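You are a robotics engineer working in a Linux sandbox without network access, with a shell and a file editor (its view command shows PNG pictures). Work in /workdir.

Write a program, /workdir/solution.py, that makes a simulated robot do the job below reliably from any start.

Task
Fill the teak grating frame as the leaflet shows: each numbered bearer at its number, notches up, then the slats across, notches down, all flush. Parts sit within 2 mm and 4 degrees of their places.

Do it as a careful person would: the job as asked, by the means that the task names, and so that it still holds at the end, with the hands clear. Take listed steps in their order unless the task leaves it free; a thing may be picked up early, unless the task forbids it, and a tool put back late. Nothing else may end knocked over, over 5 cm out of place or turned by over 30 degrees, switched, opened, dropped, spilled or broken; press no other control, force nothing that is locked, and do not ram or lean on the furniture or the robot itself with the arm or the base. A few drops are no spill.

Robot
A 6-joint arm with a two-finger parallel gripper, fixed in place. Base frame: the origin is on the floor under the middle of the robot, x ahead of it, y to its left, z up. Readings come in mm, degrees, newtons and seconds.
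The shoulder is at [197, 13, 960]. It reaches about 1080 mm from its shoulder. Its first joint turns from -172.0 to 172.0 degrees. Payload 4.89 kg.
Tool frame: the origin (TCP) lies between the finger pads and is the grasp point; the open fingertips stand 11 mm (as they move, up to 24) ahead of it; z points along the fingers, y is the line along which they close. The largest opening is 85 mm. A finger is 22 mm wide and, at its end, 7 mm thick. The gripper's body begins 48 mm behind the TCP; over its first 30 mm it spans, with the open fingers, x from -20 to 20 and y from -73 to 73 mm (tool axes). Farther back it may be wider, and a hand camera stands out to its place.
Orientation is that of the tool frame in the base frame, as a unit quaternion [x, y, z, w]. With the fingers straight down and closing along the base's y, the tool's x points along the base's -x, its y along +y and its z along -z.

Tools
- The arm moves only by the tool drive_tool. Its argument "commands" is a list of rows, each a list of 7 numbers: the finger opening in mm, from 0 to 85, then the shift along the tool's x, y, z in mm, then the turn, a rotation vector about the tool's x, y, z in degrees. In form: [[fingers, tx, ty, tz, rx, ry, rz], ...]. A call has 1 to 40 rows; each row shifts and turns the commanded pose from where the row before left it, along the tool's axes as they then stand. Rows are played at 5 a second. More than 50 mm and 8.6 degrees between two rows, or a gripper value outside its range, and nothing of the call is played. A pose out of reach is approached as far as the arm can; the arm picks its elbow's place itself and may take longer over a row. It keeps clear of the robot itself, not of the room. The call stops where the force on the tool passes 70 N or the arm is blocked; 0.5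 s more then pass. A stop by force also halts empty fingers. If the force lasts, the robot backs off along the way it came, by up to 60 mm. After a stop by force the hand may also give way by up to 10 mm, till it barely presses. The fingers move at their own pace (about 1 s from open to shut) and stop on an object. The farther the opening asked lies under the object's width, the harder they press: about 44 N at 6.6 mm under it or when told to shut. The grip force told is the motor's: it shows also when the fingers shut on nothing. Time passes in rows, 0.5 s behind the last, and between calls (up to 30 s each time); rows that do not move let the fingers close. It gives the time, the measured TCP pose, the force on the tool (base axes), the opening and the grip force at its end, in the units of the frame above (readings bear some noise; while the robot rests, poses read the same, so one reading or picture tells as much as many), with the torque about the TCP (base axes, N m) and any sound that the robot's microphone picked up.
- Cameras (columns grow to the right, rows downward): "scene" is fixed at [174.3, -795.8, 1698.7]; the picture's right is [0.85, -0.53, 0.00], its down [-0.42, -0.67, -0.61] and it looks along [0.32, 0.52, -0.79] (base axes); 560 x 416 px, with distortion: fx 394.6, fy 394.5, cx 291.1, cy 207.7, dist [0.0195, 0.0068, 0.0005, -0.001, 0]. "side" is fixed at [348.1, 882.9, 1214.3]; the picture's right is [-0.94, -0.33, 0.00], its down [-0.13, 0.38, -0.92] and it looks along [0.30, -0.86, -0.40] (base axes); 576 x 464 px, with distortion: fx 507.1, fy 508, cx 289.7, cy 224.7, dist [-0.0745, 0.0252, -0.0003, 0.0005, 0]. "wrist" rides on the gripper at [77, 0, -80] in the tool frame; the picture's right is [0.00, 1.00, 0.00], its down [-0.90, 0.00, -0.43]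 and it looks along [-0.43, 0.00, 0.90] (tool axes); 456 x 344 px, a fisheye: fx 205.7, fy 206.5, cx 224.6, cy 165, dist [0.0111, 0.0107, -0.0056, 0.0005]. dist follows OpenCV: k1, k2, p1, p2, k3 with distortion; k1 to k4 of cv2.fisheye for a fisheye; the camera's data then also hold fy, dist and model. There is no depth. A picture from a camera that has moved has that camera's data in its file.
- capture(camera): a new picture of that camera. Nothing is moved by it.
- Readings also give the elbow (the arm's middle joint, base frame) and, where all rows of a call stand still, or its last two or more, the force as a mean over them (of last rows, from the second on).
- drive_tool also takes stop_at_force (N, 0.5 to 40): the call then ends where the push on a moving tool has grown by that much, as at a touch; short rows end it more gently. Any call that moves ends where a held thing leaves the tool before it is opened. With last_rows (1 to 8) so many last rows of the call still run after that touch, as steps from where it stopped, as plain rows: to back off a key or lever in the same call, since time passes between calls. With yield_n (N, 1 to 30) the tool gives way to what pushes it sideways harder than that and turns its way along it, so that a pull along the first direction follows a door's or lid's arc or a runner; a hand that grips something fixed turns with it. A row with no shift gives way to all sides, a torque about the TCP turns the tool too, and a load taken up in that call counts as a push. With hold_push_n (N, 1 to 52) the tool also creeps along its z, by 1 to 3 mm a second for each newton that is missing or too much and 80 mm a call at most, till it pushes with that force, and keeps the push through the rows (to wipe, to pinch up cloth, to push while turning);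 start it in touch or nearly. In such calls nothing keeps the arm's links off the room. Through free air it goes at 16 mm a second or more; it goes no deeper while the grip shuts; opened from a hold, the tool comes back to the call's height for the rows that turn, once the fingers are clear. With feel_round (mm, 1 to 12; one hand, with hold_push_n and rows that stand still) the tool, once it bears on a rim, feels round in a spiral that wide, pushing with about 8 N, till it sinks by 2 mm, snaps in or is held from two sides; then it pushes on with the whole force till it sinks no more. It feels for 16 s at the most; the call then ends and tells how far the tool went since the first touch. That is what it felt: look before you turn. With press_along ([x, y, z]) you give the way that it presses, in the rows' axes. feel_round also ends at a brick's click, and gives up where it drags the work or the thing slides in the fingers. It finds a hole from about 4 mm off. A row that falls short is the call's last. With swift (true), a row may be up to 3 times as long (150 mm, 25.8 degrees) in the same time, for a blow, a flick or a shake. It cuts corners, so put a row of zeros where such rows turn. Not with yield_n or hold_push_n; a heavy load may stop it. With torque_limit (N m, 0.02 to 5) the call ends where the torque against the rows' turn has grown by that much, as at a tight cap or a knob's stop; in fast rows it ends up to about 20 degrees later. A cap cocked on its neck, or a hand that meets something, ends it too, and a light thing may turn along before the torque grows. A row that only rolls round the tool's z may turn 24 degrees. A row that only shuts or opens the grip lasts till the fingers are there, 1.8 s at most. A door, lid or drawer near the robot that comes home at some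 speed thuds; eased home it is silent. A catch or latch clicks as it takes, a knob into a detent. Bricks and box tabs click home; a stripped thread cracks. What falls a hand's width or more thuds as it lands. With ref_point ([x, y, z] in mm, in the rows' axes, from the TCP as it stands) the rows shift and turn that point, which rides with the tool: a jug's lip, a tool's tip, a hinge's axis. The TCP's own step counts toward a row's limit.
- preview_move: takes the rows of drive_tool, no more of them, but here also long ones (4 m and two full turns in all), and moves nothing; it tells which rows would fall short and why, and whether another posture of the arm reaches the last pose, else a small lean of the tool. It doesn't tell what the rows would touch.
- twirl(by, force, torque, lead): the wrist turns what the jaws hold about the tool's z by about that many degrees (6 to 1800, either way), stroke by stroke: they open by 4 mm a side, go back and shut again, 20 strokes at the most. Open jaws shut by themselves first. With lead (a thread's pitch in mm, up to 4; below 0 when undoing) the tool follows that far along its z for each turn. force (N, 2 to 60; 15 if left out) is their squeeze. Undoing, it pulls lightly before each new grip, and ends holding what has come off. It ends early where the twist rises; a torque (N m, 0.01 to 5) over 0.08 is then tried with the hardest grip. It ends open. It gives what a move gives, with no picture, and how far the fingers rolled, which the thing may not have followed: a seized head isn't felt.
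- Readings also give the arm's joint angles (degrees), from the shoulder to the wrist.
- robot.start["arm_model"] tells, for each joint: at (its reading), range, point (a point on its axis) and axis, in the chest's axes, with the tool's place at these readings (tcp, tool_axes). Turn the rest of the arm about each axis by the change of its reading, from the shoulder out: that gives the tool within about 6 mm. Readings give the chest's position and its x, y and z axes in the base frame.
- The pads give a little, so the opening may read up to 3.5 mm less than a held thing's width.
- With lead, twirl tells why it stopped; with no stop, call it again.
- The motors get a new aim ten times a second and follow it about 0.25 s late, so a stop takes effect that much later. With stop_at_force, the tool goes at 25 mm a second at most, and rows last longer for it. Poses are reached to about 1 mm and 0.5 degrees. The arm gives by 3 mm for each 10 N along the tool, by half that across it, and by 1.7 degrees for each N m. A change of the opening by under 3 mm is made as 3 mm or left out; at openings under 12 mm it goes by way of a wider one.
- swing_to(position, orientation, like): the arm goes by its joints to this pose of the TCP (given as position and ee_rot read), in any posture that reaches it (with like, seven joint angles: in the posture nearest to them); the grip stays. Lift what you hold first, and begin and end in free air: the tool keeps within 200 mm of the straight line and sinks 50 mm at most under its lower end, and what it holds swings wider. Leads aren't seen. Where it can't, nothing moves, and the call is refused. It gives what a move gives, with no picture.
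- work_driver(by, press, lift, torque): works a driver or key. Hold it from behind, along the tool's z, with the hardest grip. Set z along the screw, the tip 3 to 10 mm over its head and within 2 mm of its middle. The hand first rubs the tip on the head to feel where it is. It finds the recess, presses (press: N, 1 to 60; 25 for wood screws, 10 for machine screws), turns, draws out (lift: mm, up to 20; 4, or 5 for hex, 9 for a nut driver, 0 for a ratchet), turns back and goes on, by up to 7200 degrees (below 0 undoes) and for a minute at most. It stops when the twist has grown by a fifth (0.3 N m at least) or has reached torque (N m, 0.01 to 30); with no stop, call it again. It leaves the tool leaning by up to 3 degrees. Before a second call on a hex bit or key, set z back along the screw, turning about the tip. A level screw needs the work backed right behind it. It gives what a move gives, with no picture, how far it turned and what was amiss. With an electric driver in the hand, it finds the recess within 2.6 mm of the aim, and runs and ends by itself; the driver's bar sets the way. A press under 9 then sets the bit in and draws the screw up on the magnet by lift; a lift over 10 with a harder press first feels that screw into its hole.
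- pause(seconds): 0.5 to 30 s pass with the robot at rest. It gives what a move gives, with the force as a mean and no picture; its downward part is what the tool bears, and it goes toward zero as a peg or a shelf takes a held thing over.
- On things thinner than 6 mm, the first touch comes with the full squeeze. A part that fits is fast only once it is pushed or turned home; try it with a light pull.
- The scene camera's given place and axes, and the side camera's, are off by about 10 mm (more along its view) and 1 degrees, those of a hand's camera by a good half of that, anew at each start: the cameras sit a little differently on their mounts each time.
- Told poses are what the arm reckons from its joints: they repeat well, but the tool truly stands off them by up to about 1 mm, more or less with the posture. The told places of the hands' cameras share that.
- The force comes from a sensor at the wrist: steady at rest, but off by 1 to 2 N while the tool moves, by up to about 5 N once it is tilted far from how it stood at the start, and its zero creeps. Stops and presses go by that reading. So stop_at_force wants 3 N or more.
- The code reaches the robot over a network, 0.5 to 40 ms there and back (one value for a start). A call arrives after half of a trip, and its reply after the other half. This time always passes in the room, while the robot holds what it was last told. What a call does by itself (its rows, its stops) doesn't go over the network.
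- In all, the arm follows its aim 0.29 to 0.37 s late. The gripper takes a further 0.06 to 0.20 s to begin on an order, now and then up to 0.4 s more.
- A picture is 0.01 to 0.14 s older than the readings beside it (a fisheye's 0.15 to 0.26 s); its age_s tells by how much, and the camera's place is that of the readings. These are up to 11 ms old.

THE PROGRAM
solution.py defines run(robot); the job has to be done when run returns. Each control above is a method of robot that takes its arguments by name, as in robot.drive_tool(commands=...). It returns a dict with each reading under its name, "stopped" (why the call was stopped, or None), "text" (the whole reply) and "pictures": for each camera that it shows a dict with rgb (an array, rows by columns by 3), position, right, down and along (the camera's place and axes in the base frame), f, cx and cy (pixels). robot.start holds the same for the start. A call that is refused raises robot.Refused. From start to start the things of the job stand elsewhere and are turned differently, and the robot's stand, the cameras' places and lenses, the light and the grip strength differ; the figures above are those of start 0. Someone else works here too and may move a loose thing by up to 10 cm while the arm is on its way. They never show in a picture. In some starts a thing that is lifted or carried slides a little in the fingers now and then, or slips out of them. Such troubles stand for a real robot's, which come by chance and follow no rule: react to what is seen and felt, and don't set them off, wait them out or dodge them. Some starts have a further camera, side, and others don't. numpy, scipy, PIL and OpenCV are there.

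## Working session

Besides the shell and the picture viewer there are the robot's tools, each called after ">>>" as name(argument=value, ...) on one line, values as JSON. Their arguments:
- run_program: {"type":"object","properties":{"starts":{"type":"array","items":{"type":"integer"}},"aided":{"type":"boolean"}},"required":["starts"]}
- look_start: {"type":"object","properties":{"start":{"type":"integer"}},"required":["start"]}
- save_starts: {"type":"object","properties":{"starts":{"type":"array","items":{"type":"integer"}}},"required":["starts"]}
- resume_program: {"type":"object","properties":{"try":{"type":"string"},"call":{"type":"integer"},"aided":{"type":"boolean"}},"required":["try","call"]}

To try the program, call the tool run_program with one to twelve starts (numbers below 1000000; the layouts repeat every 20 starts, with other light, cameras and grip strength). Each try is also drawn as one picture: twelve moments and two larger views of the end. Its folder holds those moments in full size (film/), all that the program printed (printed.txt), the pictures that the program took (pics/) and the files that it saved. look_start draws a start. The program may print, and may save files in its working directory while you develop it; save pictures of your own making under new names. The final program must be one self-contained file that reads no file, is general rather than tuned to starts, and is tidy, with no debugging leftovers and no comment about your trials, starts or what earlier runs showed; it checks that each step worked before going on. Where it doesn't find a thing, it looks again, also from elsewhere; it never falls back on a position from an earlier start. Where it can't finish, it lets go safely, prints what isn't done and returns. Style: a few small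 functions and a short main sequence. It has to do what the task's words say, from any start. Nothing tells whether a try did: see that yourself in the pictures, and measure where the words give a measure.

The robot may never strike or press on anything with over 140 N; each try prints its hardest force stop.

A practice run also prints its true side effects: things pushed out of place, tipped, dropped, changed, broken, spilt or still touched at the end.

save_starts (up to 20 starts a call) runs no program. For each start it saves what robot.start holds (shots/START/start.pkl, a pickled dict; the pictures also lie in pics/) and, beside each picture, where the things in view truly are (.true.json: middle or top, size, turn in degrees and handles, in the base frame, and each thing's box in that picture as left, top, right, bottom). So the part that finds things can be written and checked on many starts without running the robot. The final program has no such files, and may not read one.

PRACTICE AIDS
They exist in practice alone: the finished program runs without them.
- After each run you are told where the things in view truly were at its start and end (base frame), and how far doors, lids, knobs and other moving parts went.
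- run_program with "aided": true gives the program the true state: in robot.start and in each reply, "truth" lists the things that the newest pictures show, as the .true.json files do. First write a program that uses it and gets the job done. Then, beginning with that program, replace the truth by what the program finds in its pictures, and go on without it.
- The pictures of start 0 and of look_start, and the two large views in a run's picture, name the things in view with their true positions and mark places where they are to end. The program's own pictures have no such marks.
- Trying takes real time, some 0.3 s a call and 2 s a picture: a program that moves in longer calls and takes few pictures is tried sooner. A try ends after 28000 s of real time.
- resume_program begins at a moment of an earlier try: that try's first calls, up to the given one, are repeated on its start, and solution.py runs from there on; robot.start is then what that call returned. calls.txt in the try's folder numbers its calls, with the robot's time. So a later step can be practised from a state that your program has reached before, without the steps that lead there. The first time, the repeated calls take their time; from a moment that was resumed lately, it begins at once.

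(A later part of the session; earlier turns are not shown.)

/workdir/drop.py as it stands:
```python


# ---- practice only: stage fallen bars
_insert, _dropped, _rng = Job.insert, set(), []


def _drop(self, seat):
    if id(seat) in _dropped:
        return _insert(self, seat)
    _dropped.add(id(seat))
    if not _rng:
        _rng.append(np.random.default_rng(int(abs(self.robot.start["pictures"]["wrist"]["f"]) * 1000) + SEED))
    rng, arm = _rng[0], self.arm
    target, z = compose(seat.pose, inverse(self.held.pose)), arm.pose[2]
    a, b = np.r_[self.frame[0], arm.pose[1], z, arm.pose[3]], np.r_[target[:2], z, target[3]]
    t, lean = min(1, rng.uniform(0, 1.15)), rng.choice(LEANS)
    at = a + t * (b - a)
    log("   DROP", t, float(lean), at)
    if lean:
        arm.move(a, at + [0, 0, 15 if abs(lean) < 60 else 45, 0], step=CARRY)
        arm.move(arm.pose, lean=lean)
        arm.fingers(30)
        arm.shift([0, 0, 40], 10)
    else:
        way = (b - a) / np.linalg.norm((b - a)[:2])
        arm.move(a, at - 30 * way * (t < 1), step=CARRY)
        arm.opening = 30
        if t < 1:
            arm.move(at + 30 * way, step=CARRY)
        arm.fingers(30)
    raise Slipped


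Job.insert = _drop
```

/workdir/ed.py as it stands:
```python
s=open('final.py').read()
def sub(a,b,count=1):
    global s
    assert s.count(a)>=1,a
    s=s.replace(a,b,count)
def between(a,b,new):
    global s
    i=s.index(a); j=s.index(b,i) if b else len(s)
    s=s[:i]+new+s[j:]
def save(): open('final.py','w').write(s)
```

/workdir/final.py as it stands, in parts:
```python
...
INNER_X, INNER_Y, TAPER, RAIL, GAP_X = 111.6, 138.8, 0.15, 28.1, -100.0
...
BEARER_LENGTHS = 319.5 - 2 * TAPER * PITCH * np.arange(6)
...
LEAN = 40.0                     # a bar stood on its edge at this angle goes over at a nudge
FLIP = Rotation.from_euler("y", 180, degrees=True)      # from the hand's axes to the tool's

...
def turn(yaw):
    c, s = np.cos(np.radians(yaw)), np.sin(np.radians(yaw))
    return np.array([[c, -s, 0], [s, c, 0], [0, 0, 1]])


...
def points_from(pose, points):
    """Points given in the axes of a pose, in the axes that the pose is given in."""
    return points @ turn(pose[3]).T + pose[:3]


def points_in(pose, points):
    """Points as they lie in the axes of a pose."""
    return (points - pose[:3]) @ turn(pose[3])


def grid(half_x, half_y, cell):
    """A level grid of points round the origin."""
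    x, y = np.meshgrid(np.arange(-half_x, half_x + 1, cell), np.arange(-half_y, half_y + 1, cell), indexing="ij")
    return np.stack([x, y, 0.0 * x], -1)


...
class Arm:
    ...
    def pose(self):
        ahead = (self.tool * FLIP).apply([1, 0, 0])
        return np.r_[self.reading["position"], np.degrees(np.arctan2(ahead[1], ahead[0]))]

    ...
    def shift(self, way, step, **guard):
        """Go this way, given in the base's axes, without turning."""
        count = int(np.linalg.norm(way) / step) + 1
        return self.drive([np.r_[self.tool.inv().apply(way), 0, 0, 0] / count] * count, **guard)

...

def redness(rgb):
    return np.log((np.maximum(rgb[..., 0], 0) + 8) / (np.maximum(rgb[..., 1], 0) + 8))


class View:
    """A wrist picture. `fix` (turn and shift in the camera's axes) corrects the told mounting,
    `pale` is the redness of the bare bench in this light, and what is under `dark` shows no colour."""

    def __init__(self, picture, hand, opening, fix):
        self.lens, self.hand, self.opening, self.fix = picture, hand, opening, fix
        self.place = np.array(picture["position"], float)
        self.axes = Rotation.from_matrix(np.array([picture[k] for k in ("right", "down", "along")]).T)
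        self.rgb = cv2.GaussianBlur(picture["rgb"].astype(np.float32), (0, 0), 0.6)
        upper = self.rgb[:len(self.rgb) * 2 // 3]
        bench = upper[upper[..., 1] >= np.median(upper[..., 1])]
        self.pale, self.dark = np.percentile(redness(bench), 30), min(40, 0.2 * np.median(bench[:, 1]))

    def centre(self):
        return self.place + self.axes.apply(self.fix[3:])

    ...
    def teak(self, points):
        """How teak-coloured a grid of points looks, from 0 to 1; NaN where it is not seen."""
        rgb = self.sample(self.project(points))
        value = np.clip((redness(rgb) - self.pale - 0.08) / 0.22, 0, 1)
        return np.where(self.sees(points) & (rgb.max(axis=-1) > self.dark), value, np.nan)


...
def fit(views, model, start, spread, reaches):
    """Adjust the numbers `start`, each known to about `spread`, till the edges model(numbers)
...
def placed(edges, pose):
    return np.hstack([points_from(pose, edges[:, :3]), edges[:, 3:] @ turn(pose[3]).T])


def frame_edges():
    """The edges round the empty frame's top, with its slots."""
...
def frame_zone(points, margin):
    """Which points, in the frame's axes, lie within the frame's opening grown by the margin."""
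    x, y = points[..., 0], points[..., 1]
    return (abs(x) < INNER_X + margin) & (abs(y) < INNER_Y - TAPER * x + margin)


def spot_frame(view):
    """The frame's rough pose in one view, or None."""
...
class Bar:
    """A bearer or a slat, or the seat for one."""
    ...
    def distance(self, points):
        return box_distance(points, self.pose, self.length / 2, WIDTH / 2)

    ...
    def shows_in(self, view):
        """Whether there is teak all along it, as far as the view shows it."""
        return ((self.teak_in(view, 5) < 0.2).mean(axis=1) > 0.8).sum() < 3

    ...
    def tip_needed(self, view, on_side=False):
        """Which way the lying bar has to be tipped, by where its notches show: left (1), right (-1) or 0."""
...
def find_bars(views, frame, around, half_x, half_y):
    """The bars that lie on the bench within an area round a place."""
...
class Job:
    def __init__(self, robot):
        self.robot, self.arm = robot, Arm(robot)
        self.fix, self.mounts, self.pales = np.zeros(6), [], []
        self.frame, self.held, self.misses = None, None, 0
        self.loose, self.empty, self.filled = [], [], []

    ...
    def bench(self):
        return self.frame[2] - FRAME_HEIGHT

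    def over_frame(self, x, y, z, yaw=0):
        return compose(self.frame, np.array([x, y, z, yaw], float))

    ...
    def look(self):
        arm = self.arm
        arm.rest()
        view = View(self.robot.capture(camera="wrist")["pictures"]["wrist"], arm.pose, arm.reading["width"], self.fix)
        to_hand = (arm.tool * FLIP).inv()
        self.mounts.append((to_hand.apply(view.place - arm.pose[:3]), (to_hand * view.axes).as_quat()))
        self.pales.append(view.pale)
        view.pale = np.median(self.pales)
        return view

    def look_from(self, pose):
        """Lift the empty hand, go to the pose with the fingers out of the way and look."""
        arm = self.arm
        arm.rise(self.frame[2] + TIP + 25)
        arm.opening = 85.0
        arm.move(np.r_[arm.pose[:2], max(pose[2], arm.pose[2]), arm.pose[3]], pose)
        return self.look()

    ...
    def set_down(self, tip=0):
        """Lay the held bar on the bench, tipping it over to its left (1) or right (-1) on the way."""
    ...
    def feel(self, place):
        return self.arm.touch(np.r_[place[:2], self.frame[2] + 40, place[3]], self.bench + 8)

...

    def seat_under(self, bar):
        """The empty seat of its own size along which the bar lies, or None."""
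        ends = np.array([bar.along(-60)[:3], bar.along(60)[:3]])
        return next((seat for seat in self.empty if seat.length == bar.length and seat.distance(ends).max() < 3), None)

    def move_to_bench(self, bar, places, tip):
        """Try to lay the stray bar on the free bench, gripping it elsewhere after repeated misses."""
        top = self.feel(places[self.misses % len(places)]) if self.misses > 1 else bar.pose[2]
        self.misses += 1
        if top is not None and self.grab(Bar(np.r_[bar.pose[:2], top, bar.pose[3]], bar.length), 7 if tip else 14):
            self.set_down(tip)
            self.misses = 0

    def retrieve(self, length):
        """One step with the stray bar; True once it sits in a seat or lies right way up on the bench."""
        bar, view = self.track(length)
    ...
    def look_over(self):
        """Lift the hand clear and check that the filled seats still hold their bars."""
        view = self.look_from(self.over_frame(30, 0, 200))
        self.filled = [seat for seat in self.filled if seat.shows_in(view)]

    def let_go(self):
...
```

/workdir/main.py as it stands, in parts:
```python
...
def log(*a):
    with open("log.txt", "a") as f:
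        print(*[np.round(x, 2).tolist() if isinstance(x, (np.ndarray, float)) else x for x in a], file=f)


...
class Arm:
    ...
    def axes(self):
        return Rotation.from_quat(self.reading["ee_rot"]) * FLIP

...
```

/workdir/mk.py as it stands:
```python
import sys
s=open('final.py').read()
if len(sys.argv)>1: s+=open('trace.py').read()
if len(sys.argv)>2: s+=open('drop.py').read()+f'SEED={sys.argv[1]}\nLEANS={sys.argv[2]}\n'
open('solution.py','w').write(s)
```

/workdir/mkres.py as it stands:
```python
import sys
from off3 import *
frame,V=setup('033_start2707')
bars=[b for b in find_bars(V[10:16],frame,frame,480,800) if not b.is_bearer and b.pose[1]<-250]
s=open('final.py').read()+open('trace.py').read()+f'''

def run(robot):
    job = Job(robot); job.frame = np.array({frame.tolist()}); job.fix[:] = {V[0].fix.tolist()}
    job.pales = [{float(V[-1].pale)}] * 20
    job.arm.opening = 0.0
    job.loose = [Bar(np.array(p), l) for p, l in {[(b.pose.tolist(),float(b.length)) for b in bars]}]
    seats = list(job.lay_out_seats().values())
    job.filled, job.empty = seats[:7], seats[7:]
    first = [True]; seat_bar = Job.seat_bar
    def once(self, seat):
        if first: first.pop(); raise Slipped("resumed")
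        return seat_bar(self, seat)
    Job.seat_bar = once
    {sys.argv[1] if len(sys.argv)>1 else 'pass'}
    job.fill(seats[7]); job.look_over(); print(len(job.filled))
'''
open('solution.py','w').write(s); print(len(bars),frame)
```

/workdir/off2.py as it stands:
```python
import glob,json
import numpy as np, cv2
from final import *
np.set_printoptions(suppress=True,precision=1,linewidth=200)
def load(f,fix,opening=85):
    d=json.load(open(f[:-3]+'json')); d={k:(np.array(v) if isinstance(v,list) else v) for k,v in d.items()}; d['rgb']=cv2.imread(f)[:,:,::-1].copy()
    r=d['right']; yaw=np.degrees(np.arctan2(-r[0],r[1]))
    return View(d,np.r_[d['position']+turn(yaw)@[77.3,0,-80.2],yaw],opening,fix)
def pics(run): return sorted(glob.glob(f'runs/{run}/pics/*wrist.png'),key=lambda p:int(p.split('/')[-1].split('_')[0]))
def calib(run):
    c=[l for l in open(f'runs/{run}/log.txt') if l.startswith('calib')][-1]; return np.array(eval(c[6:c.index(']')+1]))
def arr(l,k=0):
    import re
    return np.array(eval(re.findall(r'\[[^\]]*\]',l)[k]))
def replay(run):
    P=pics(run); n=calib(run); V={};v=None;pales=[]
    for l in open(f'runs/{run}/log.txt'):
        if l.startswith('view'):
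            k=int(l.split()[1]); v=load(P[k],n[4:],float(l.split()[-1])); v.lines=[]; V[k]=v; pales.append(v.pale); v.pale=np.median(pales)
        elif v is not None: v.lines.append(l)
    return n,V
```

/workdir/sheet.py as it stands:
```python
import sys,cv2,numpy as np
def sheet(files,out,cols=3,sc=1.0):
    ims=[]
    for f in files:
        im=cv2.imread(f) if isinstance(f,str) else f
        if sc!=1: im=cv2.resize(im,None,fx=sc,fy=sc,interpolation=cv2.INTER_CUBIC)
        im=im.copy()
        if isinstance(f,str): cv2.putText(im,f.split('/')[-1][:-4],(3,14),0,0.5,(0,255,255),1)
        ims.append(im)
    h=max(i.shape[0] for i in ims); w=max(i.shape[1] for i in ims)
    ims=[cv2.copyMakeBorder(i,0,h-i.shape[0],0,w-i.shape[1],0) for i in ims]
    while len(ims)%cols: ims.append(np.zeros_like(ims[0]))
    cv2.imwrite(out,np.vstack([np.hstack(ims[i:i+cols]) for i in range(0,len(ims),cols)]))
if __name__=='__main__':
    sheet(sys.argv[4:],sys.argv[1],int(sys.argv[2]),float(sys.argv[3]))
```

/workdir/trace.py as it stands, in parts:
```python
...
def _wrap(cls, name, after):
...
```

View /workdir/v/a.png

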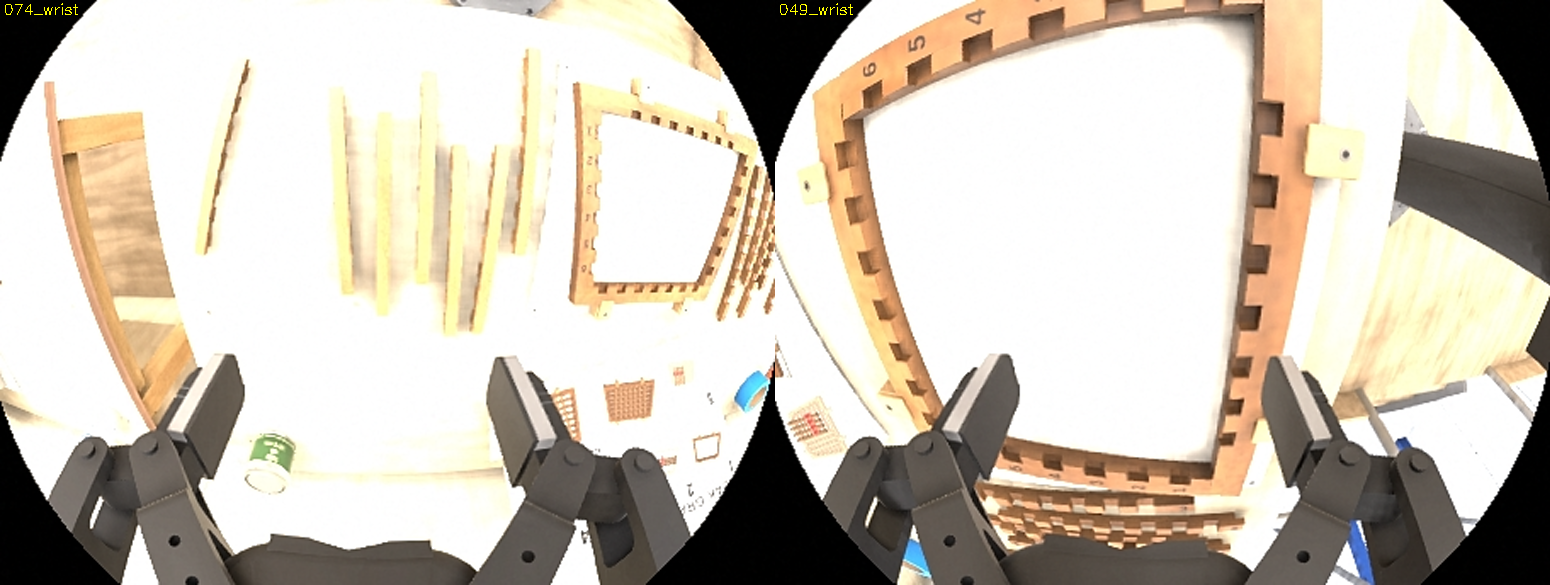

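```bash
cd /workdir && cat > /tmp/e.py <<'E'
from ed import *
sub('''def redness(rgb):
    return np.log((np.maximum(rgb[..., 0], 0) + 8) / (np.maximum(rgb[..., 1], 0) + 8))
''','''def redness(rgb):
    """How far red stands over green; where red is burnt out, green over blue tells about the same."""
    red, green, blue = np.moveaxis(np.log(np.maximum(rgb, 0) + 8), -1, 0)
    return np.where(rgb[..., 0] < BURNT, red - green, np.maximum(red - green, green - blue))
''')
sub('''FLIP = Rotation''','''BURNT = 248                     # from this value on a picture's colour may be clipped
FLIP = Rotation''')
save()
E
cp /tmp/e.py e1.py; python3 e1.py; cat > t14.py <<'E'
import sys
from off3 import *
import off3,final
from sheet import sheet
P=pics('045_start6919'); fix=np.zeros(6); V=[]
for f in P[1:75]:
    v=load(f,fix); v.name=f.split('/')[-1][:3]; V.append(v)
pale=float(sys.argv[1])
print([round(float(v.pale),2) for v in V[:20]])
for v in V: v.pale=pale
print([spot_frame(v) for v in V[:4]])
edges=frame_edges(); frame=np.array([652,50,767,0.]); C=V[4:13]
def model(n): fix[:]=n[4:]; return placed(edges,n[:4])
frame,s=fit(C[:1],lambda p:placed(edges,p),frame,30,(9,6,4,3,2)); print(frame,s)
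fix[3:]=C[0].axes.inv().apply([0,0,767-frame[2]]); frame[2]=767
for k in range(2,10):
    n,s=fit(C[:k],model,np.r_[frame,fix],[5,5,.001,1,.5,.5,.5,5,5,5],(7,4,2,1.5)); frame=n[:4]
print(n,s)
for k in 13,19:
  for b in sorted(find_bars(V[k:k+6],frame,frame,480,800),key=lambda b:b.pose[1]): print(k,b.pose,round(b.length,1))
for v in V:
    if 150<v.place[2]-847<170 and int(v.name)<230:
        print(v.name,[(b.pose[:2].round().tolist(),round(float(b.length),1),b.tip_needed(v)) for b in find_bars([v],frame,v.hand,270,270) if b.distance(v.hand[:3])<20])
pts=grid(300,650,1.5)+[652,50,749]
ims=[]
for views in V[13:19],:
    maps=np.array([v.teak(pts) for v in views]); sl=np.array([np.linalg.norm(pts-v.centre(),axis=-1) for v in views])
    t=np.take_along_axis(maps,np.where(np.isnan(maps),np.inf,sl).argmin(0)[None],0)[0]
    cv2.imwrite('v/a.png',cv2.resize((np.nan_to_num(t)*255).astype(np.uint8),None,fx=1.7,fy=1.7))
print(BEARER_LENGTHS)
E
python3 t14.py 0.07
```

```text
[0.0, 0.0, 0.0, 0.0, 0.0, 0.0, 0.0, 0.0, 0.0, 0.0, 0.0, 0.0, 0.0, 0.0, 0.0, 0.0, 0.0, 0.0, 0.0, 0.0]
[array([649.8,  41. , 765. ,   0. ]), array([649.4,  43.9, 765. ,   0. ]), array([645.2,  43.6, 765. ,   0. ]), array([649.6,  39.4, 765. ,   0. ])]
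[650.1  43.1 768.   -0.4] 1.0
[652.2  49.5 767.   -0.1  -0.5   0.1  -0.3   6.4  -2.5   2.7] 0.975609756097561
13 [ 608.4 -543.7  758.   -19.6] 239.6
13 [ 662.9 -398.4  758.     1.3] 228.8
13 [ 686.8 -351.8  758.    -0.6] 240.9
13 [ 664.1 -304.3  758.    -0.3] 198.0
13 [ 720.5 -268.1  758.     1.9] 239.8
13 [ 716.5 -225.4  758.    -1.7] 239.1
13 [ 603.7 -188.9  758.     1.1] 240.5
13 [724.2 287.6 758.    4.9] 133.6
13 [704.5 414.5 758.    1. ] 152.8
13 [745.8 502.9 758.    2.9] 190.3
13 [684.5 549.6 758.   -4.9] 198.1
19 [ 608.5 -543.6  758.   -19.5] 240.1
19 [ 658.1 -399.   758.     1.4] 240.2
19 [ 687.3 -352.3  758.    -0.5] 240.3
19 [ 642.6 -304.7  758.    -0.4] 240.2
19 [ 720.8 -268.4  758.     2. ] 239.9
19 [ 720.4 -225.3  758.    -1.5] 232.6
19 [ 618.4 -188.6  758.     0.7] 211.5
19 [705.4 286.3 758.    5.4] 135.8
19 [628.5 332.6 758.    0.9] 152.9
19 [769.8 375.1 758.   -0.4] 146.1
19 [737.2 503.1 758.    2.5] 208.1
19 [650.5 553.1 758.   -4.6] 264.5
104 []
107 [([667.0, 551.0], 229.1, 1)]
111 [([754.0, 505.0], 174.2, 1)]
135 [([651.0, 553.0], 263.3, 0)]
138 [([737.0, 504.0], 209.1, 1)]
141 []
165 [([726.0, 377.0], 233.6, 1)]
168 [([701.0, 286.0], 288.4, 0)]
171 [([637.0, 413.0], 287.1, 0)]
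174 [([752.0, 377.0], 182.8, 1)]
181 [([602.0, 412.0], 151.9, 1)]
193 [([711.0, 365.0], 165.7, 1)]
216 [([641.0, 367.0], 307.1, 0)]
219 [([628.0, 554.0], 307.4, 0)]
223 [([685.0, 285.0], 244.0, 1)]
226 [([687.0, 366.0], 214.9, 1)]
[319.5 309.3 299.1 288.9 278.7 268.5]
```

View /workdir/v/a.png

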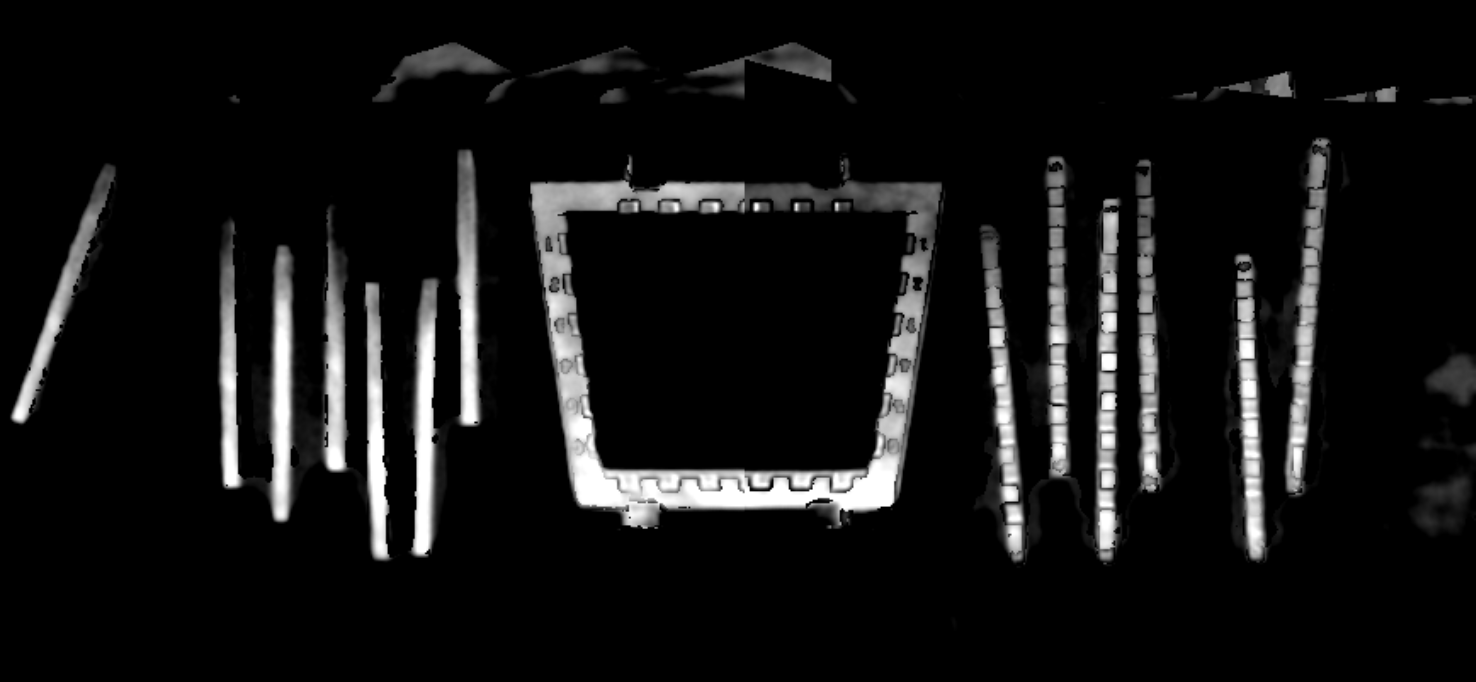

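```bash
cd /workdir && cp final_v043.py final.py && cat > e1.py <<'E'
from ed import *
sub('''def redness(rgb):
    return np.log((np.maximum(rgb[..., 0], 0) + 8) / (np.maximum(rgb[..., 1], 0) + 8))


''','')
sub('''        self.pale, self.dark = np.percentile(redness(bench), 30), min(40, 0.2 * np.median(bench[:, 1]))
''','''        self.light = np.median(bench[:, 1])
        self.pale = np.percentile(self.redness(bench), 30)

    def redness(self, rgb):
        """How far red stands over green. In an over-exposed picture red is clipped, and green over blue helps out."""
        red, green, blue = np.moveaxis(np.log(np.maximum(rgb, 0) + 8), -1, 0)
        return red - green if self.light < 250 else np.maximum(red - green, green - blue)
''')
sub('''    `pale` is the redness of the bare bench in this light, and what is under `dark` shows no colour."""''',
    '''    and `light` and `pale` are the brightness and the redness of the bare bench in it."""''')
sub("np.clip((redness(rgb)","np.clip((self.redness(rgb)")
sub("(rgb.max(axis=-1) > self.dark)","(rgb.max(axis=-1) > min(40, 0.2 * self.light))")
save()
E
python3 e1.py; python3 t14.py 0.06 | tail -n +4 | tr '\n' ';' ; echo; echo;  python3 t14.py 0.0 | tail -n +2| tr '\n' ';'
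```

```text
[652.2  49.5 767.   -0.1  -0.5   0.1  -0.3   6.4  -2.5   2.7] 0.975609756097561;13 [ 608.4 -543.7  758.   -19.5] 239.6;13 [ 662.7 -398.4  758.     1.3] 229.0;13 [ 686.8 -351.8  758.    -0.6] 240.9;13 [ 649.5 -304.1  758.    -0.4] 227.3;13 [ 720.5 -268.1  758.     1.9] 239.7;13 [ 716.4 -225.4  758.    -1.8] 239.3;13 [ 603.7 -188.9  758.     1.1] 240.5;13 [697.4 284.5 758.    5.4] 296.8;13 [628.8 332.4 758.    1. ] 276.7;13 [684.7 376.7 758.   -0.6] 316.9;13 [637.  411.8 758.    1. ] 287.6;13 [708.5 501.  758.    2.8] 266.2;13 [629.  553.2 758.   -4.7] 308.5;19 [ 608.5 -543.5  758.   -19.5] 240.1;19 [ 658.1 -399.   758.     1.4] 240.3;19 [ 687.3 -352.2  758.    -0.5] 240.3;19 [ 642.6 -304.7  758.    -0.4] 240.2;19 [ 720.8 -268.4  758.     2. ] 239.9;19 [ 718.9 -225.2  758.    -1.5] 235.7;19 [ 606.7 -188.8  758.     0.8] 234.9;19 [697.2 284.8 758.    5.4] 296.3;19 [628.7 332.6 758.    0.8] 278.3;19 [684.9 376.7 758.   -0.7] 317.1;19 [636.9 412.2 758.    1.1] 287.8;19 [708.5 501.8 758.    2.3] 265.9;19 [629.3 554.1 758.   -4.4] 307.4;104 [([685.0, 377.0], 317.3, 0)];107 [([629.0, 554.0], 306.6, 0)];111 [([708.0, 502.0], 266.0, 0)];135 [([642.0, 553.0], 281.7, 0)];138 [([721.0, 503.0], 241.1, 1)];141 [([727.0, 377.0], 234.2, 1)];165 [([685.0, 377.0], 317.9, 0)];168 [([698.0, 286.0], 297.7, 0)];171 [([637.0, 413.0], 287.1, 0)];174 [([685.0, 377.0], 316.7, 0)];181 [([637.0, 413.0], 286.9, 0)];193 [([653.0, 367.0], 283.3, 0)];216 [([636.0, 367.0], 318.8, 0)];219 [([628.0, 554.0], 307.4, 0)];223 [([697.0, 285.0], 298.1, 0)];226 [([636.0, 366.0], 301.5, 0)];[319.5 309.3 299.1 288.9 278.7 268.5];

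[array([649.8,  41. , 765. ,   0. ]), array([649.4,  43.9, 765. ,   0. ]), array([649.2,  43.6, 765. ,   0. ]), array([649.6,  39.4, 765. ,   0. ])];[650.1  43.1 768.   -0.4] 1.0;[652.2  49.5 767.   -0.1  -0.5   0.1  -0.3   6.4  -2.5   2.7] 0.975609756097561;13 [ 608.4 -543.7  758.   -19.6] 239.7;13 [ 657.8 -398.5  758.     1.3] 238.8;13 [ 686.8 -351.8  758.    -0.7] 240.9;13 [ 642.6 -304.1  758.    -0.3] 241.0;13 [ 720.1 -268.1  758.     1.9] 240.7;13 [ 715.3 -225.3  758.    -1.7] 241.6;13 [ 603.7 -188.9  758.     1.1] 240.6;13 [697.4 284.5 758.    5.4] 296.9;13 [628.9 332.4 758.    1. ] 276.8;13 [684.7 376.6 758.   -0.6] 316.9;13 [637.  411.8 758.    1. ] 287.6;13 [708.5 501.  758.    2.8] 266.3;13 [639.7 552.7 758.   -4.9] 329.4;19 [ 608.6 -543.5  758.   -19.5] 240.1;19 [ 658.  -399.   758.     1.4] 240.3;19 [ 687.3 -352.2  758.    -0.5] 240.4;19 [ 720.3 -268.4  758.     2. ] 240.9;19 [ 716.6 -225.1  758.    -1.5] 240.2;19 [ 603.9 -189.   758.     1. ] 240.5;19 [697.2 284.8 758.    5.4] 296.5;19 [645.3 332.7 758.    0.9] 311.4;19 [684.8 376.7 758.   -0.7] 317.2;19 [636.9 412.2 758.    1.1] 287.9;19 [708.5 501.7 758.    2.2] 266.0;104 [([685.0, 377.0], 317.4, 0)];107 [([629.0, 554.0], 306.6, 0)];111 [([708.0, 502.0], 266.0, 0)];135 [([643.0, 553.0], 279.4, 0)];138 [([721.0, 503.0], 241.6, 1)];141 [([725.0, 377.0], 237.1, 1)];165 [([685.0, 377.0], 317.9, 0)];168 [([698.0, 286.0], 297.7, 0)];171 [([637.0, 413.0], 287.2, 0)];174 [([685.0, 377.0], 316.7, 0)];181 [([637.0, 413.0], 286.9, 0)];193 [([653.0, 367.0], 283.4, 0)];216 [([636.0, 367.0], 318.8, 0)];219 [([628.0, 554.0], 307.5, 0)];223 [([697.0, 285.0], 298.1, 0)];226 [([636.0, 366.0], 301.5, 0)];[319.5 309.3 299.1 288.9 278.7 268.5];
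```

View /workdir/v/a.png

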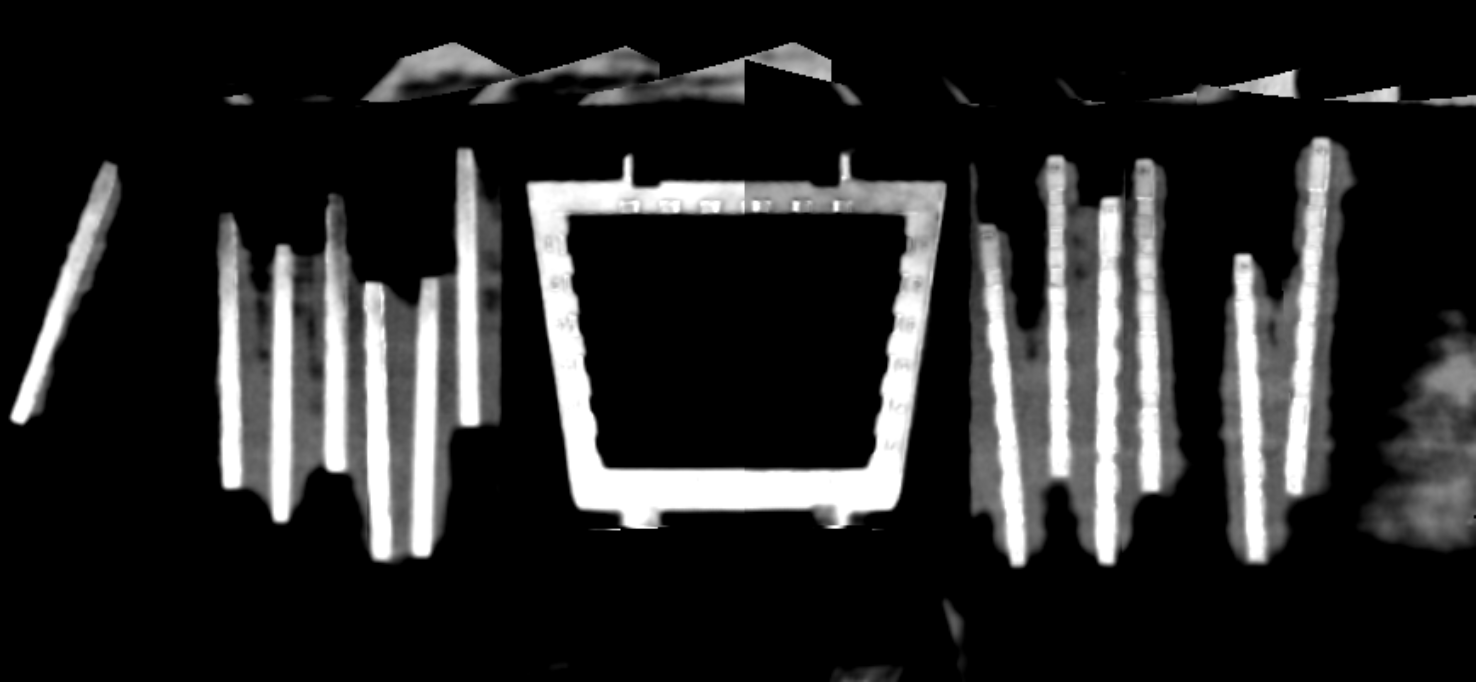

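```bash
cd /workdir && cat > e2.py <<'E'
from ed import *
sub("np.maximum(red - green, green - blue)","np.maximum(red - green, green - blue - 0.04)")
sub("self.fix, self.mounts, self.pales = np.zeros(6), [], []","self.fix, self.mounts, self.lights = np.zeros(6), [], []")
sub('''        self.pales.append(view.pale)
        view.pale = np.median(self.pales)
''','''        self.lights.append((view.light, view.pale))
        view.light, view.pale = np.median(self.lights, axis=0)
''')
sub('''    def seat_under(self, bar):''','''    def drag(self, bar):
        """Draw a bar that leaves the fingers no room toward its freer side, with the fingertips on its top."""
        def crowding(side):
            points = points_from(bar.pose, grid(bar.length / 2, 16, 4) + [0, 28 * side, 0])
            taken = [other.distance(points) < 0 for other in self.loose + self.filled]
            local = points_in(self.frame, points)
            return np.any(taken + [frame_zone(local, RAIL) & ~frame_zone(local, 0)], axis=0).mean()

        top = self.feel(bar.pose)
        if top is not None and top < self.frame[2] + 2:
            self.arm.shift(turn(bar.pose[3]) @ [0, 16 * min((1, -1), key=crowding), 0], 2, hold_push_n=6)

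    def seat_under(self, bar):''')
sub('''            self.set_down(tip)
            self.misses = 0
''','''            self.set_down(tip)
            self.misses = 0
        elif self.misses % 2 == 0 and bar.pose[2] < self.frame[2] + 2:
            self.drag(Bar(places[0], bar.length))
''')
save()
E
python3 e2.py; awk 'length>120' final.py; cat >> trace.py <<'E'
_wrap(Job, "drag", lambda s, r, b: log("   drag", b, s.arm.pose, s.arm.reading["force"], s.arm.reading["stopped"]))
E
python3 mk.py t
```

```text
(no output)
```

>>> run_program(starts=[6616,6919], aided=false)

```text
start 6616: the program ran to its end; ended at 617 s after 384 calls; force stops 0; side effects: none; picture: runs/053_start6616/film.png
truly, at the start (base frame, mm): grating bearer middle [725.0, 417.0, 749.0], turned 0.0 degrees; grating bearer middle [801.0, 574.0, 749.0], turned 173.0 degrees; grating bearer middle [687.0, 340.0, 749.0], turned -1.0 degrees; grating bearer middle [702.0, 461.0, 749.0], turned 5.0 degrees; grating bearer middle [702.0, 383.0, 749.0], turned 0.0 degrees; grating bearer middle [719.0, 509.0, 749.0], turned 0.0 degrees; grating slat middle [695.0, -117.0, 749.0], turned 2.0 degrees; grating slat middle [680.0, -172.0, 749.0], turned 7.0 degrees; grating slat middle [767.0, -219.0, 749.0], turned 0.0 degrees; grating slat middle [644.0, -257.0, 749.0], turned 1.0 degrees; grating slat middle [679.0, -296.0, 749.0], turned -1.0 degrees; grating slat middle [693.0, -341.0, 749.0], turned 2.0 degrees; grating slat middle [646.0, -454.0, 749.0], turned -174.0 degrees
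truly, at the end (base frame, mm): grating bearer middle [617.0, 100.0, 758.0], turned 90.0 degrees; grating bearer middle [651.0, 100.0, 758.0], turned -90.0 degrees; grating bearer middle [685.0, 100.0, 758.0], turned 90.0 degrees; grating bearer middle [719.0, 100.0, 758.0], turned 90.0 degrees; grating bearer middle [753.0, 100.0, 758.0], turned 90.0 degrees; grating bearer middle [787.0, 100.0, 758.0], turned 90.0 degrees; grating slat middle [702.0, 202.0, 758.0], turned 0.0 degrees; grating slat middle [702.0, 168.0, 758.0], turned 0.0 degrees; grating slat middle [702.0, 134.0, 758.0], turned 0.0 degrees; grating slat middle [702.0, 100.0, 758.0], turned 0.0 degrees; grating slat middle [702.0, 66.0, 758.0], turned 0.0 degrees; grating slat middle [702.0, 32.0, 758.0], turned 0.0 degrees; grating slat middle [702.0, -2.0, 758.0], turned 180.0 degrees; leaflet middle [1064.0, -22.0, 873.0], turned -90.0 degrees

start 6919: the program ran to its end; ended at 638 s after 422 calls; force stops 0; side effects: none; picture: runs/053_start6919/film.png
truly, at the start (base frame, mm): grating bearer middle [685.0, 378.0, 749.0], turned -1.0 degrees; grating bearer middle [629.0, 555.0, 749.0], turned -4.0 degrees; grating bearer middle [698.0, 286.0, 749.0], turned 5.0 degrees; grating bearer middle [637.0, 414.0, 749.0], turned 1.0 degrees; grating bearer middle [629.0, 334.0, 749.0], turned 1.0 degrees; grating bearer middle [709.0, 503.0, 749.0], turned 3.0 degrees; grating slat middle [604.0, -188.0, 749.0], turned 1.0 degrees; grating slat middle [717.0, -224.0, 749.0], turned -1.0 degrees; grating slat middle [720.0, -267.0, 749.0], turned -178.0 degrees; grating slat middle [643.0, -305.0, 749.0], turned 0.0 degrees; grating slat middle [687.0, -351.0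, 749.0], turned -1.0 degrees; grating slat middle [658.0, -398.0, 749.0], turned 1.0 degrees; grating slat middle [609.0, -543.0, 749.0], turned -20.0 degrees
truly, at the end (base frame, mm): grating bearer middle [567.0, 50.0, 758.0], turned 90.0 degrees; grating bearer middle [601.0, 50.0, 758.0], turned 90.0 degrees; grating bearer middle [635.0, 50.0, 758.0], turned 90.0 degrees; grating bearer middle [669.0, 50.0, 758.0], turned 90.0 degrees; grating bearer middle [703.0, 50.0, 758.0], turned 90.0 degrees; grating bearer middle [737.0, 50.0, 758.0], turned 90.0 degrees; grating slat middle [652.0, 50.0, 758.0], turned 0.0 degrees; grating slat middle [652.0, 152.0, 758.0], turned 0.0 degrees; grating slat middle [652.0, 118.0, 758.0], turned 180.0 degrees; grating slat middle [652.0, -52.0, 758.0], turned 0.0 degrees; grating slat middle [652.0, 16.0, 758.0], turned 0.0 degrees; grating slat middle [652.0, 84.0, 758.0], turned 0.0 degrees; grating slat middle [652.0, -18.0, 758.0], turned 0.0 degrees; leaflet middle [1017.0, 44.0, 873.0], turned -77.0 degrees
Not in the frame: bearer 1, slat 6, slat 7
```

```bash
cd /workdir && sed -n 232,252p runs/045_start6616/calls.txt | tr '\n' ';'; sed -i "s/033_start2707/045_start6616/; s/b.pose\[1\]<-250/b.pose[1]<-150/; s/job.pales = \[{float(V\[-1\].pale)}\] \* 20/job.lights = [({float(V[-1].light)}, {float(V[-1].pale)})] * 20/; s/seats\[:7\], seats\[7:\]/seats[:6], seats[6:]/; s/job.fill(seats\[7\])/job.fill(seats[6])/" mkres.py && python3 mkres.py; tail -14 solution.py | cut -c1-200
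```

```text
232 374.4 s drive_tool;233 375.5 s drive_tool;234 375.5 s capture;235 380.3 s drive_tool;236 381.4 s drive_tool;237 381.4 s capture;238 386.1 s drive_tool;239 387.2 s drive_tool;240 387.2 s capture;241 391.9 s drive_tool;242 397.2 s drive_tool;243 398.5 s drive_tool;244 399.6 s drive_tool;245 401.2 s drive_tool;246 402.9 s drive_tool;247 404.0 s drive_tool;248 405.3 s drive_tool;249 407.3 s drive_tool;250 408.4 s drive_tool;251 408.4 s capture;252 413.1 s drive_tool;6 [702.2 101.2 767.   -0. ]
def run(robot):
    job = Job(robot); job.frame = np.array([702.2052120002847, 101.203296713687, 767.0000001018126, -0.042728115086474484]); job.fix[:] = [0.34134098804144763, 0.20748148743628692, -0.0419970984784461
    job.lights = [(120.00814819335938, 0.06811809539794922)] * 20
    job.arm.opening = 0.0
    job.loose = [Bar(np.array(p), l) for p, l in [([645.081750432439, -256.9686751633092, 758.0000011933154, 1.6197622766278956], 242.37009690437074), ([646.5461367641695, -453.8300692447908, 757.9999
    seats = list(job.lay_out_seats().values())
    job.filled, job.empty = seats[:6], seats[6:]
    first = [True]; seat_bar = Job.seat_bar
    def once(self, seat):
        if first: first.pop(); raise Slipped("resumed")
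        return seat_bar(self, seat)
    Job.seat_bar = once
    pass
    job.fill(seats[6]); job.look_over(); print(len(job.filled))
```

>>> resume_program(try="045_start6616", call=250, aided=false)

```text
start 6616: the program ran to its end; ended at 695 s after 139 calls; force stops 0; side effects: none; picture: runs/054_start6616/film.png
truly, at the start (base frame, mm): grating bearer middle [725.0, 417.0, 749.0], turned 0.0 degrees; grating bearer middle [801.0, 574.0, 749.0], turned 173.0 degrees; grating bearer middle [687.0, 340.0, 749.0], turned -1.0 degrees; grating bearer middle [702.0, 461.0, 749.0], turned 5.0 degrees; grating bearer middle [702.0, 383.0, 749.0], turned 0.0 degrees; grating bearer middle [719.0, 509.0, 749.0], turned 0.0 degrees; grating slat middle [695.0, -117.0, 749.0], turned 2.0 degrees; grating slat middle [680.0, -172.0, 749.0], turned 7.0 degrees; grating slat middle [767.0, -219.0, 749.0], turned 0.0 degrees; grating slat middle [644.0, -257.0, 749.0], turned 1.0 degrees; grating slat middle [679.0, -296.0, 749.0], turned -1.0 degrees; grating slat middle [693.0, -341.0, 749.0], turned 2.0 degrees; grating slat middle [646.0, -454.0, 749.0], turned -174.0 degrees
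truly, at the end (base frame, mm): grating bearer middle [617.0, 100.0, 758.0], turned 90.0 degrees; grating bearer middle [651.0, 100.0, 758.0], turned -90.0 degrees; grating bearer middle [685.0, 100.0, 758.0], turned 90.0 degrees; grating bearer middle [719.0, 100.0, 758.0], turned 90.0 degrees; grating bearer middle [753.0, 101.0, 758.0], turned 90.0 degrees; grating bearer middle [787.0, 101.0, 758.0], turned 90.0 degrees; grating slat middle [710.0, 386.0, 749.0], turned 0.0 degrees; grating slat middle [702.0, 202.0, 758.0], turned 0.0 degrees; grating slat middle [767.0, -219.0, 749.0], turned 0.0 degrees; grating slat middle [644.0, -257.0, 749.0], turned 1.0 degrees; grating slat middle [679.0, -296.0, 749.0], turned -1.0 degrees; grating slat middle [693.0, -341.0, 749.0], turned 2.0 degrees; grating slat middle [646.0, -454.0, 749.0], turned -174.0 degrees; leaflet middle [1064.0, -22.0, 873.0], turned -90.0 degrees
7
```

```bash
cd /workdir && grep -v '^view' runs/054_start6616/log.txt | cut -c1-150
```

```text
slat 7 408.4
   track [714.2, -80.2, 767.0, 5.0, 241.8]
   touch [714.2, -80.2, 807.0, 5.0] 763.5
   grab [714.2, -80.2, 763.5, 5.0, 241.8] 14 False
RETRIEVE False 440.8
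   track [720.2, -78.9, 767.0, 5.0, 241.8]
   touch [720.2, -78.9, 807.0, 5.0] 763.5
   grab [720.2, -78.9, 763.5, 5.0, 241.8] 14 False
   touch [720.2, -78.9, 807.0, 5.0] 763.3
   drag [720.2, -78.9, 767.0, 5.0, 241.8] [722.5, -94.1, 787.3, 4.93] [-0.7, 3.6, 5.8] None
RETRIEVE False 485.9
   track [722.5, -95.6, 767.0, 6.0, 241.8]
   touch [722.5, -95.6, 807.0, 6.0] 763.4
   touch [686.43, -99.39, 807.0, 6.0] 763.3
   grip 18.1 [686.2, -99.5, 773.3, 5.96] [-0.4, 0.8, 0.8]
   pull True
   grab [722.5, -95.6, 763.3, 6.0, 241.8] 14 True
   set down [665.5, -381.1, 763.6, -0.11] 0
RETRIEVE False 553.6
   track [691.0, -379.6, 767.0, 0.0, 241.8]
   touch [691.0, -379.6, 807.0, 0.0] 754.3
   tip True -1
   grip 18.1 [690.9, -380.0, 771.5, -0.11] [-0.6, 1.3, 2.1]
   pull True
   grab [691.0, -379.6, 754.3, 0.0, 241.8] 7 True
   set down [699.9, 338.3, 804.4, -0.11] -1
RETRIEVE False 622.2
   track [702.9, 387.8, 767.0, 0.0, 241.8]
   touch [702.9, 387.8, 807.0, 0.0] 757.2
   tip False 0
RETRIEVE True 652.6
   inspect [680.08, -171.28, 758.0, 7.26] 242.07 -> [680.2, -170.8, 758.0, 7.3, 241.5] 7
   plan [680.2, -170.8, 758.0, 7.3, 241.8] [27.0, 0.0, -18.5, 0.0]
   grip 15.1 [653.2, -174.4, 776.7, 7.45] [0.1, 0.9, 0.8]
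   take [680.1, -170.8, 758.0, 7.3, 241.8] True 15.1
   hand [26.97, 0.39, -19.25, -0.33] [-0.12, 0.39, -0.55, -0.33]
   insert True [675.0, 202.7, 791.9, 0.34]
   touch [702.28, 203.2, 782.0, -0.04] 766.4
   press -0.6 True
SEAT True 690.8
```

```bash
cd /workdir && P=runs/053_start6919/pics; L=$(ls $P/*wrist.png | sort -V | tail -4); python3 sheet.py v/a.png 4 0.95 $L; grep -c . runs/053_start6919/log.txt; grep -E "hand|RETRIEVE|wiggle|None" runs/053_start6919/log.txt | cut -c1-110 | head -40
```

```text
238
   hand [17.96, 0.14, -11.42, 0.06] [0.57, 0.14, -1.82, 0.06]
   hand [17.96, 0.05, -11.4, -0.05] [0.75, 0.05, -2.7, -0.05]
   hand [17.03, 0.23, -8.55, 0.1] [0.07, 0.23, 0.35, 0.1]
   hand [16.75, 0.16, -8.22, 0.01] [-0.36, 0.16, 0.48, 0.01]
   hand [16.27, 0.01, -10.89, -0.17] [-0.37, 0.01, -1.69, -0.17]
   wiggle 1.2 777.9
   hand [16.79, 0.0, -8.88, -0.02] [-0.16, 0.0, 0.42, -0.02]
   hand [26.93, -0.29, -19.24, 0.01] [-0.05, -0.29, -0.34, 0.01]
RETRIEVE True 371.9
   hand [26.42, -0.27, -19.29, -0.01] [-0.59, -0.27, -0.59, -0.01]
   wiggle 1.2 790.8
   hand [25.74, -0.23, -19.22, 0.08] [-0.81, -0.23, -0.62, 0.08]
   hand [26.85, -0.22, -18.59, -0.0] [-0.04, -0.22, -0.49, -0.0]
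   hand [27.15, -0.24, -19.41, -0.05] [-0.23, -0.24, -0.51, -0.05]
   hand [26.82, 0.15, -19.01, 0.28] [-0.28, 0.15, -0.41, 0.28]
   hand [26.27, -0.12, -18.7, 0.12] [-0.3, -0.12, -0.5, 0.12]
```

View /workdir/v/a.png

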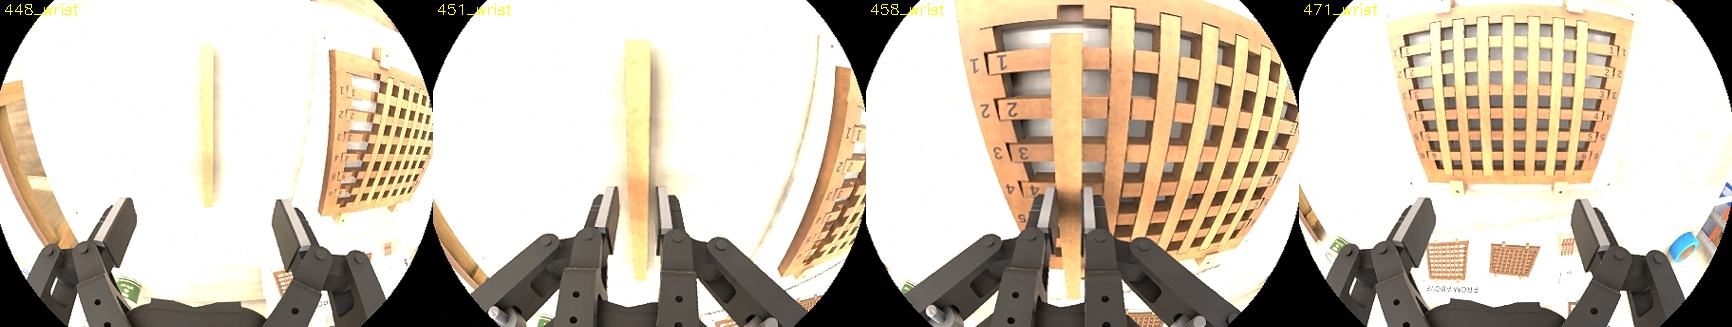

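```bash
cd /workdir && cat > e3.py <<'E'
from ed import *
sub('''        """Lift the hand clear and check that the filled seats still hold their bars."""
        view = self.look_from(self.over_frame(30, 0, 200))
        self.filled = [seat for seat in self.filled if seat.shows_in(view)]
''','''        """Lift the hand clear and check that the filled seats still hold their bars, in doubt also from nearer."""
        doubtful = self.filled
        for x, z in (30, 200), (-20, 100):
            if doubtful:
                view = self.look_from(self.over_frame(x, 0, z))
                doubtful = [seat for seat in doubtful if not seat.shows_in(view)]
        self.filled = [seat for seat in self.filled if seat not in doubtful]
''')
save()
s=open('drop.py').read()
s=s.replace("    at = a + t * (b - a)\n","    if SEED >= 100:\n        t = np.clip((abs(a[1] - self.frame[1]) - rng.uniform(165, 200)) / abs(a[1] - b[1]), 0, 0.99)\n    at = a + t * (b - a)\n")
open('drop.py','w').write(s)
E
python3 e3.py; awk 'length>120' final.py; python3 mk.py 100 '[0,0,0,40,-40]'
```

```text
(no output)
```

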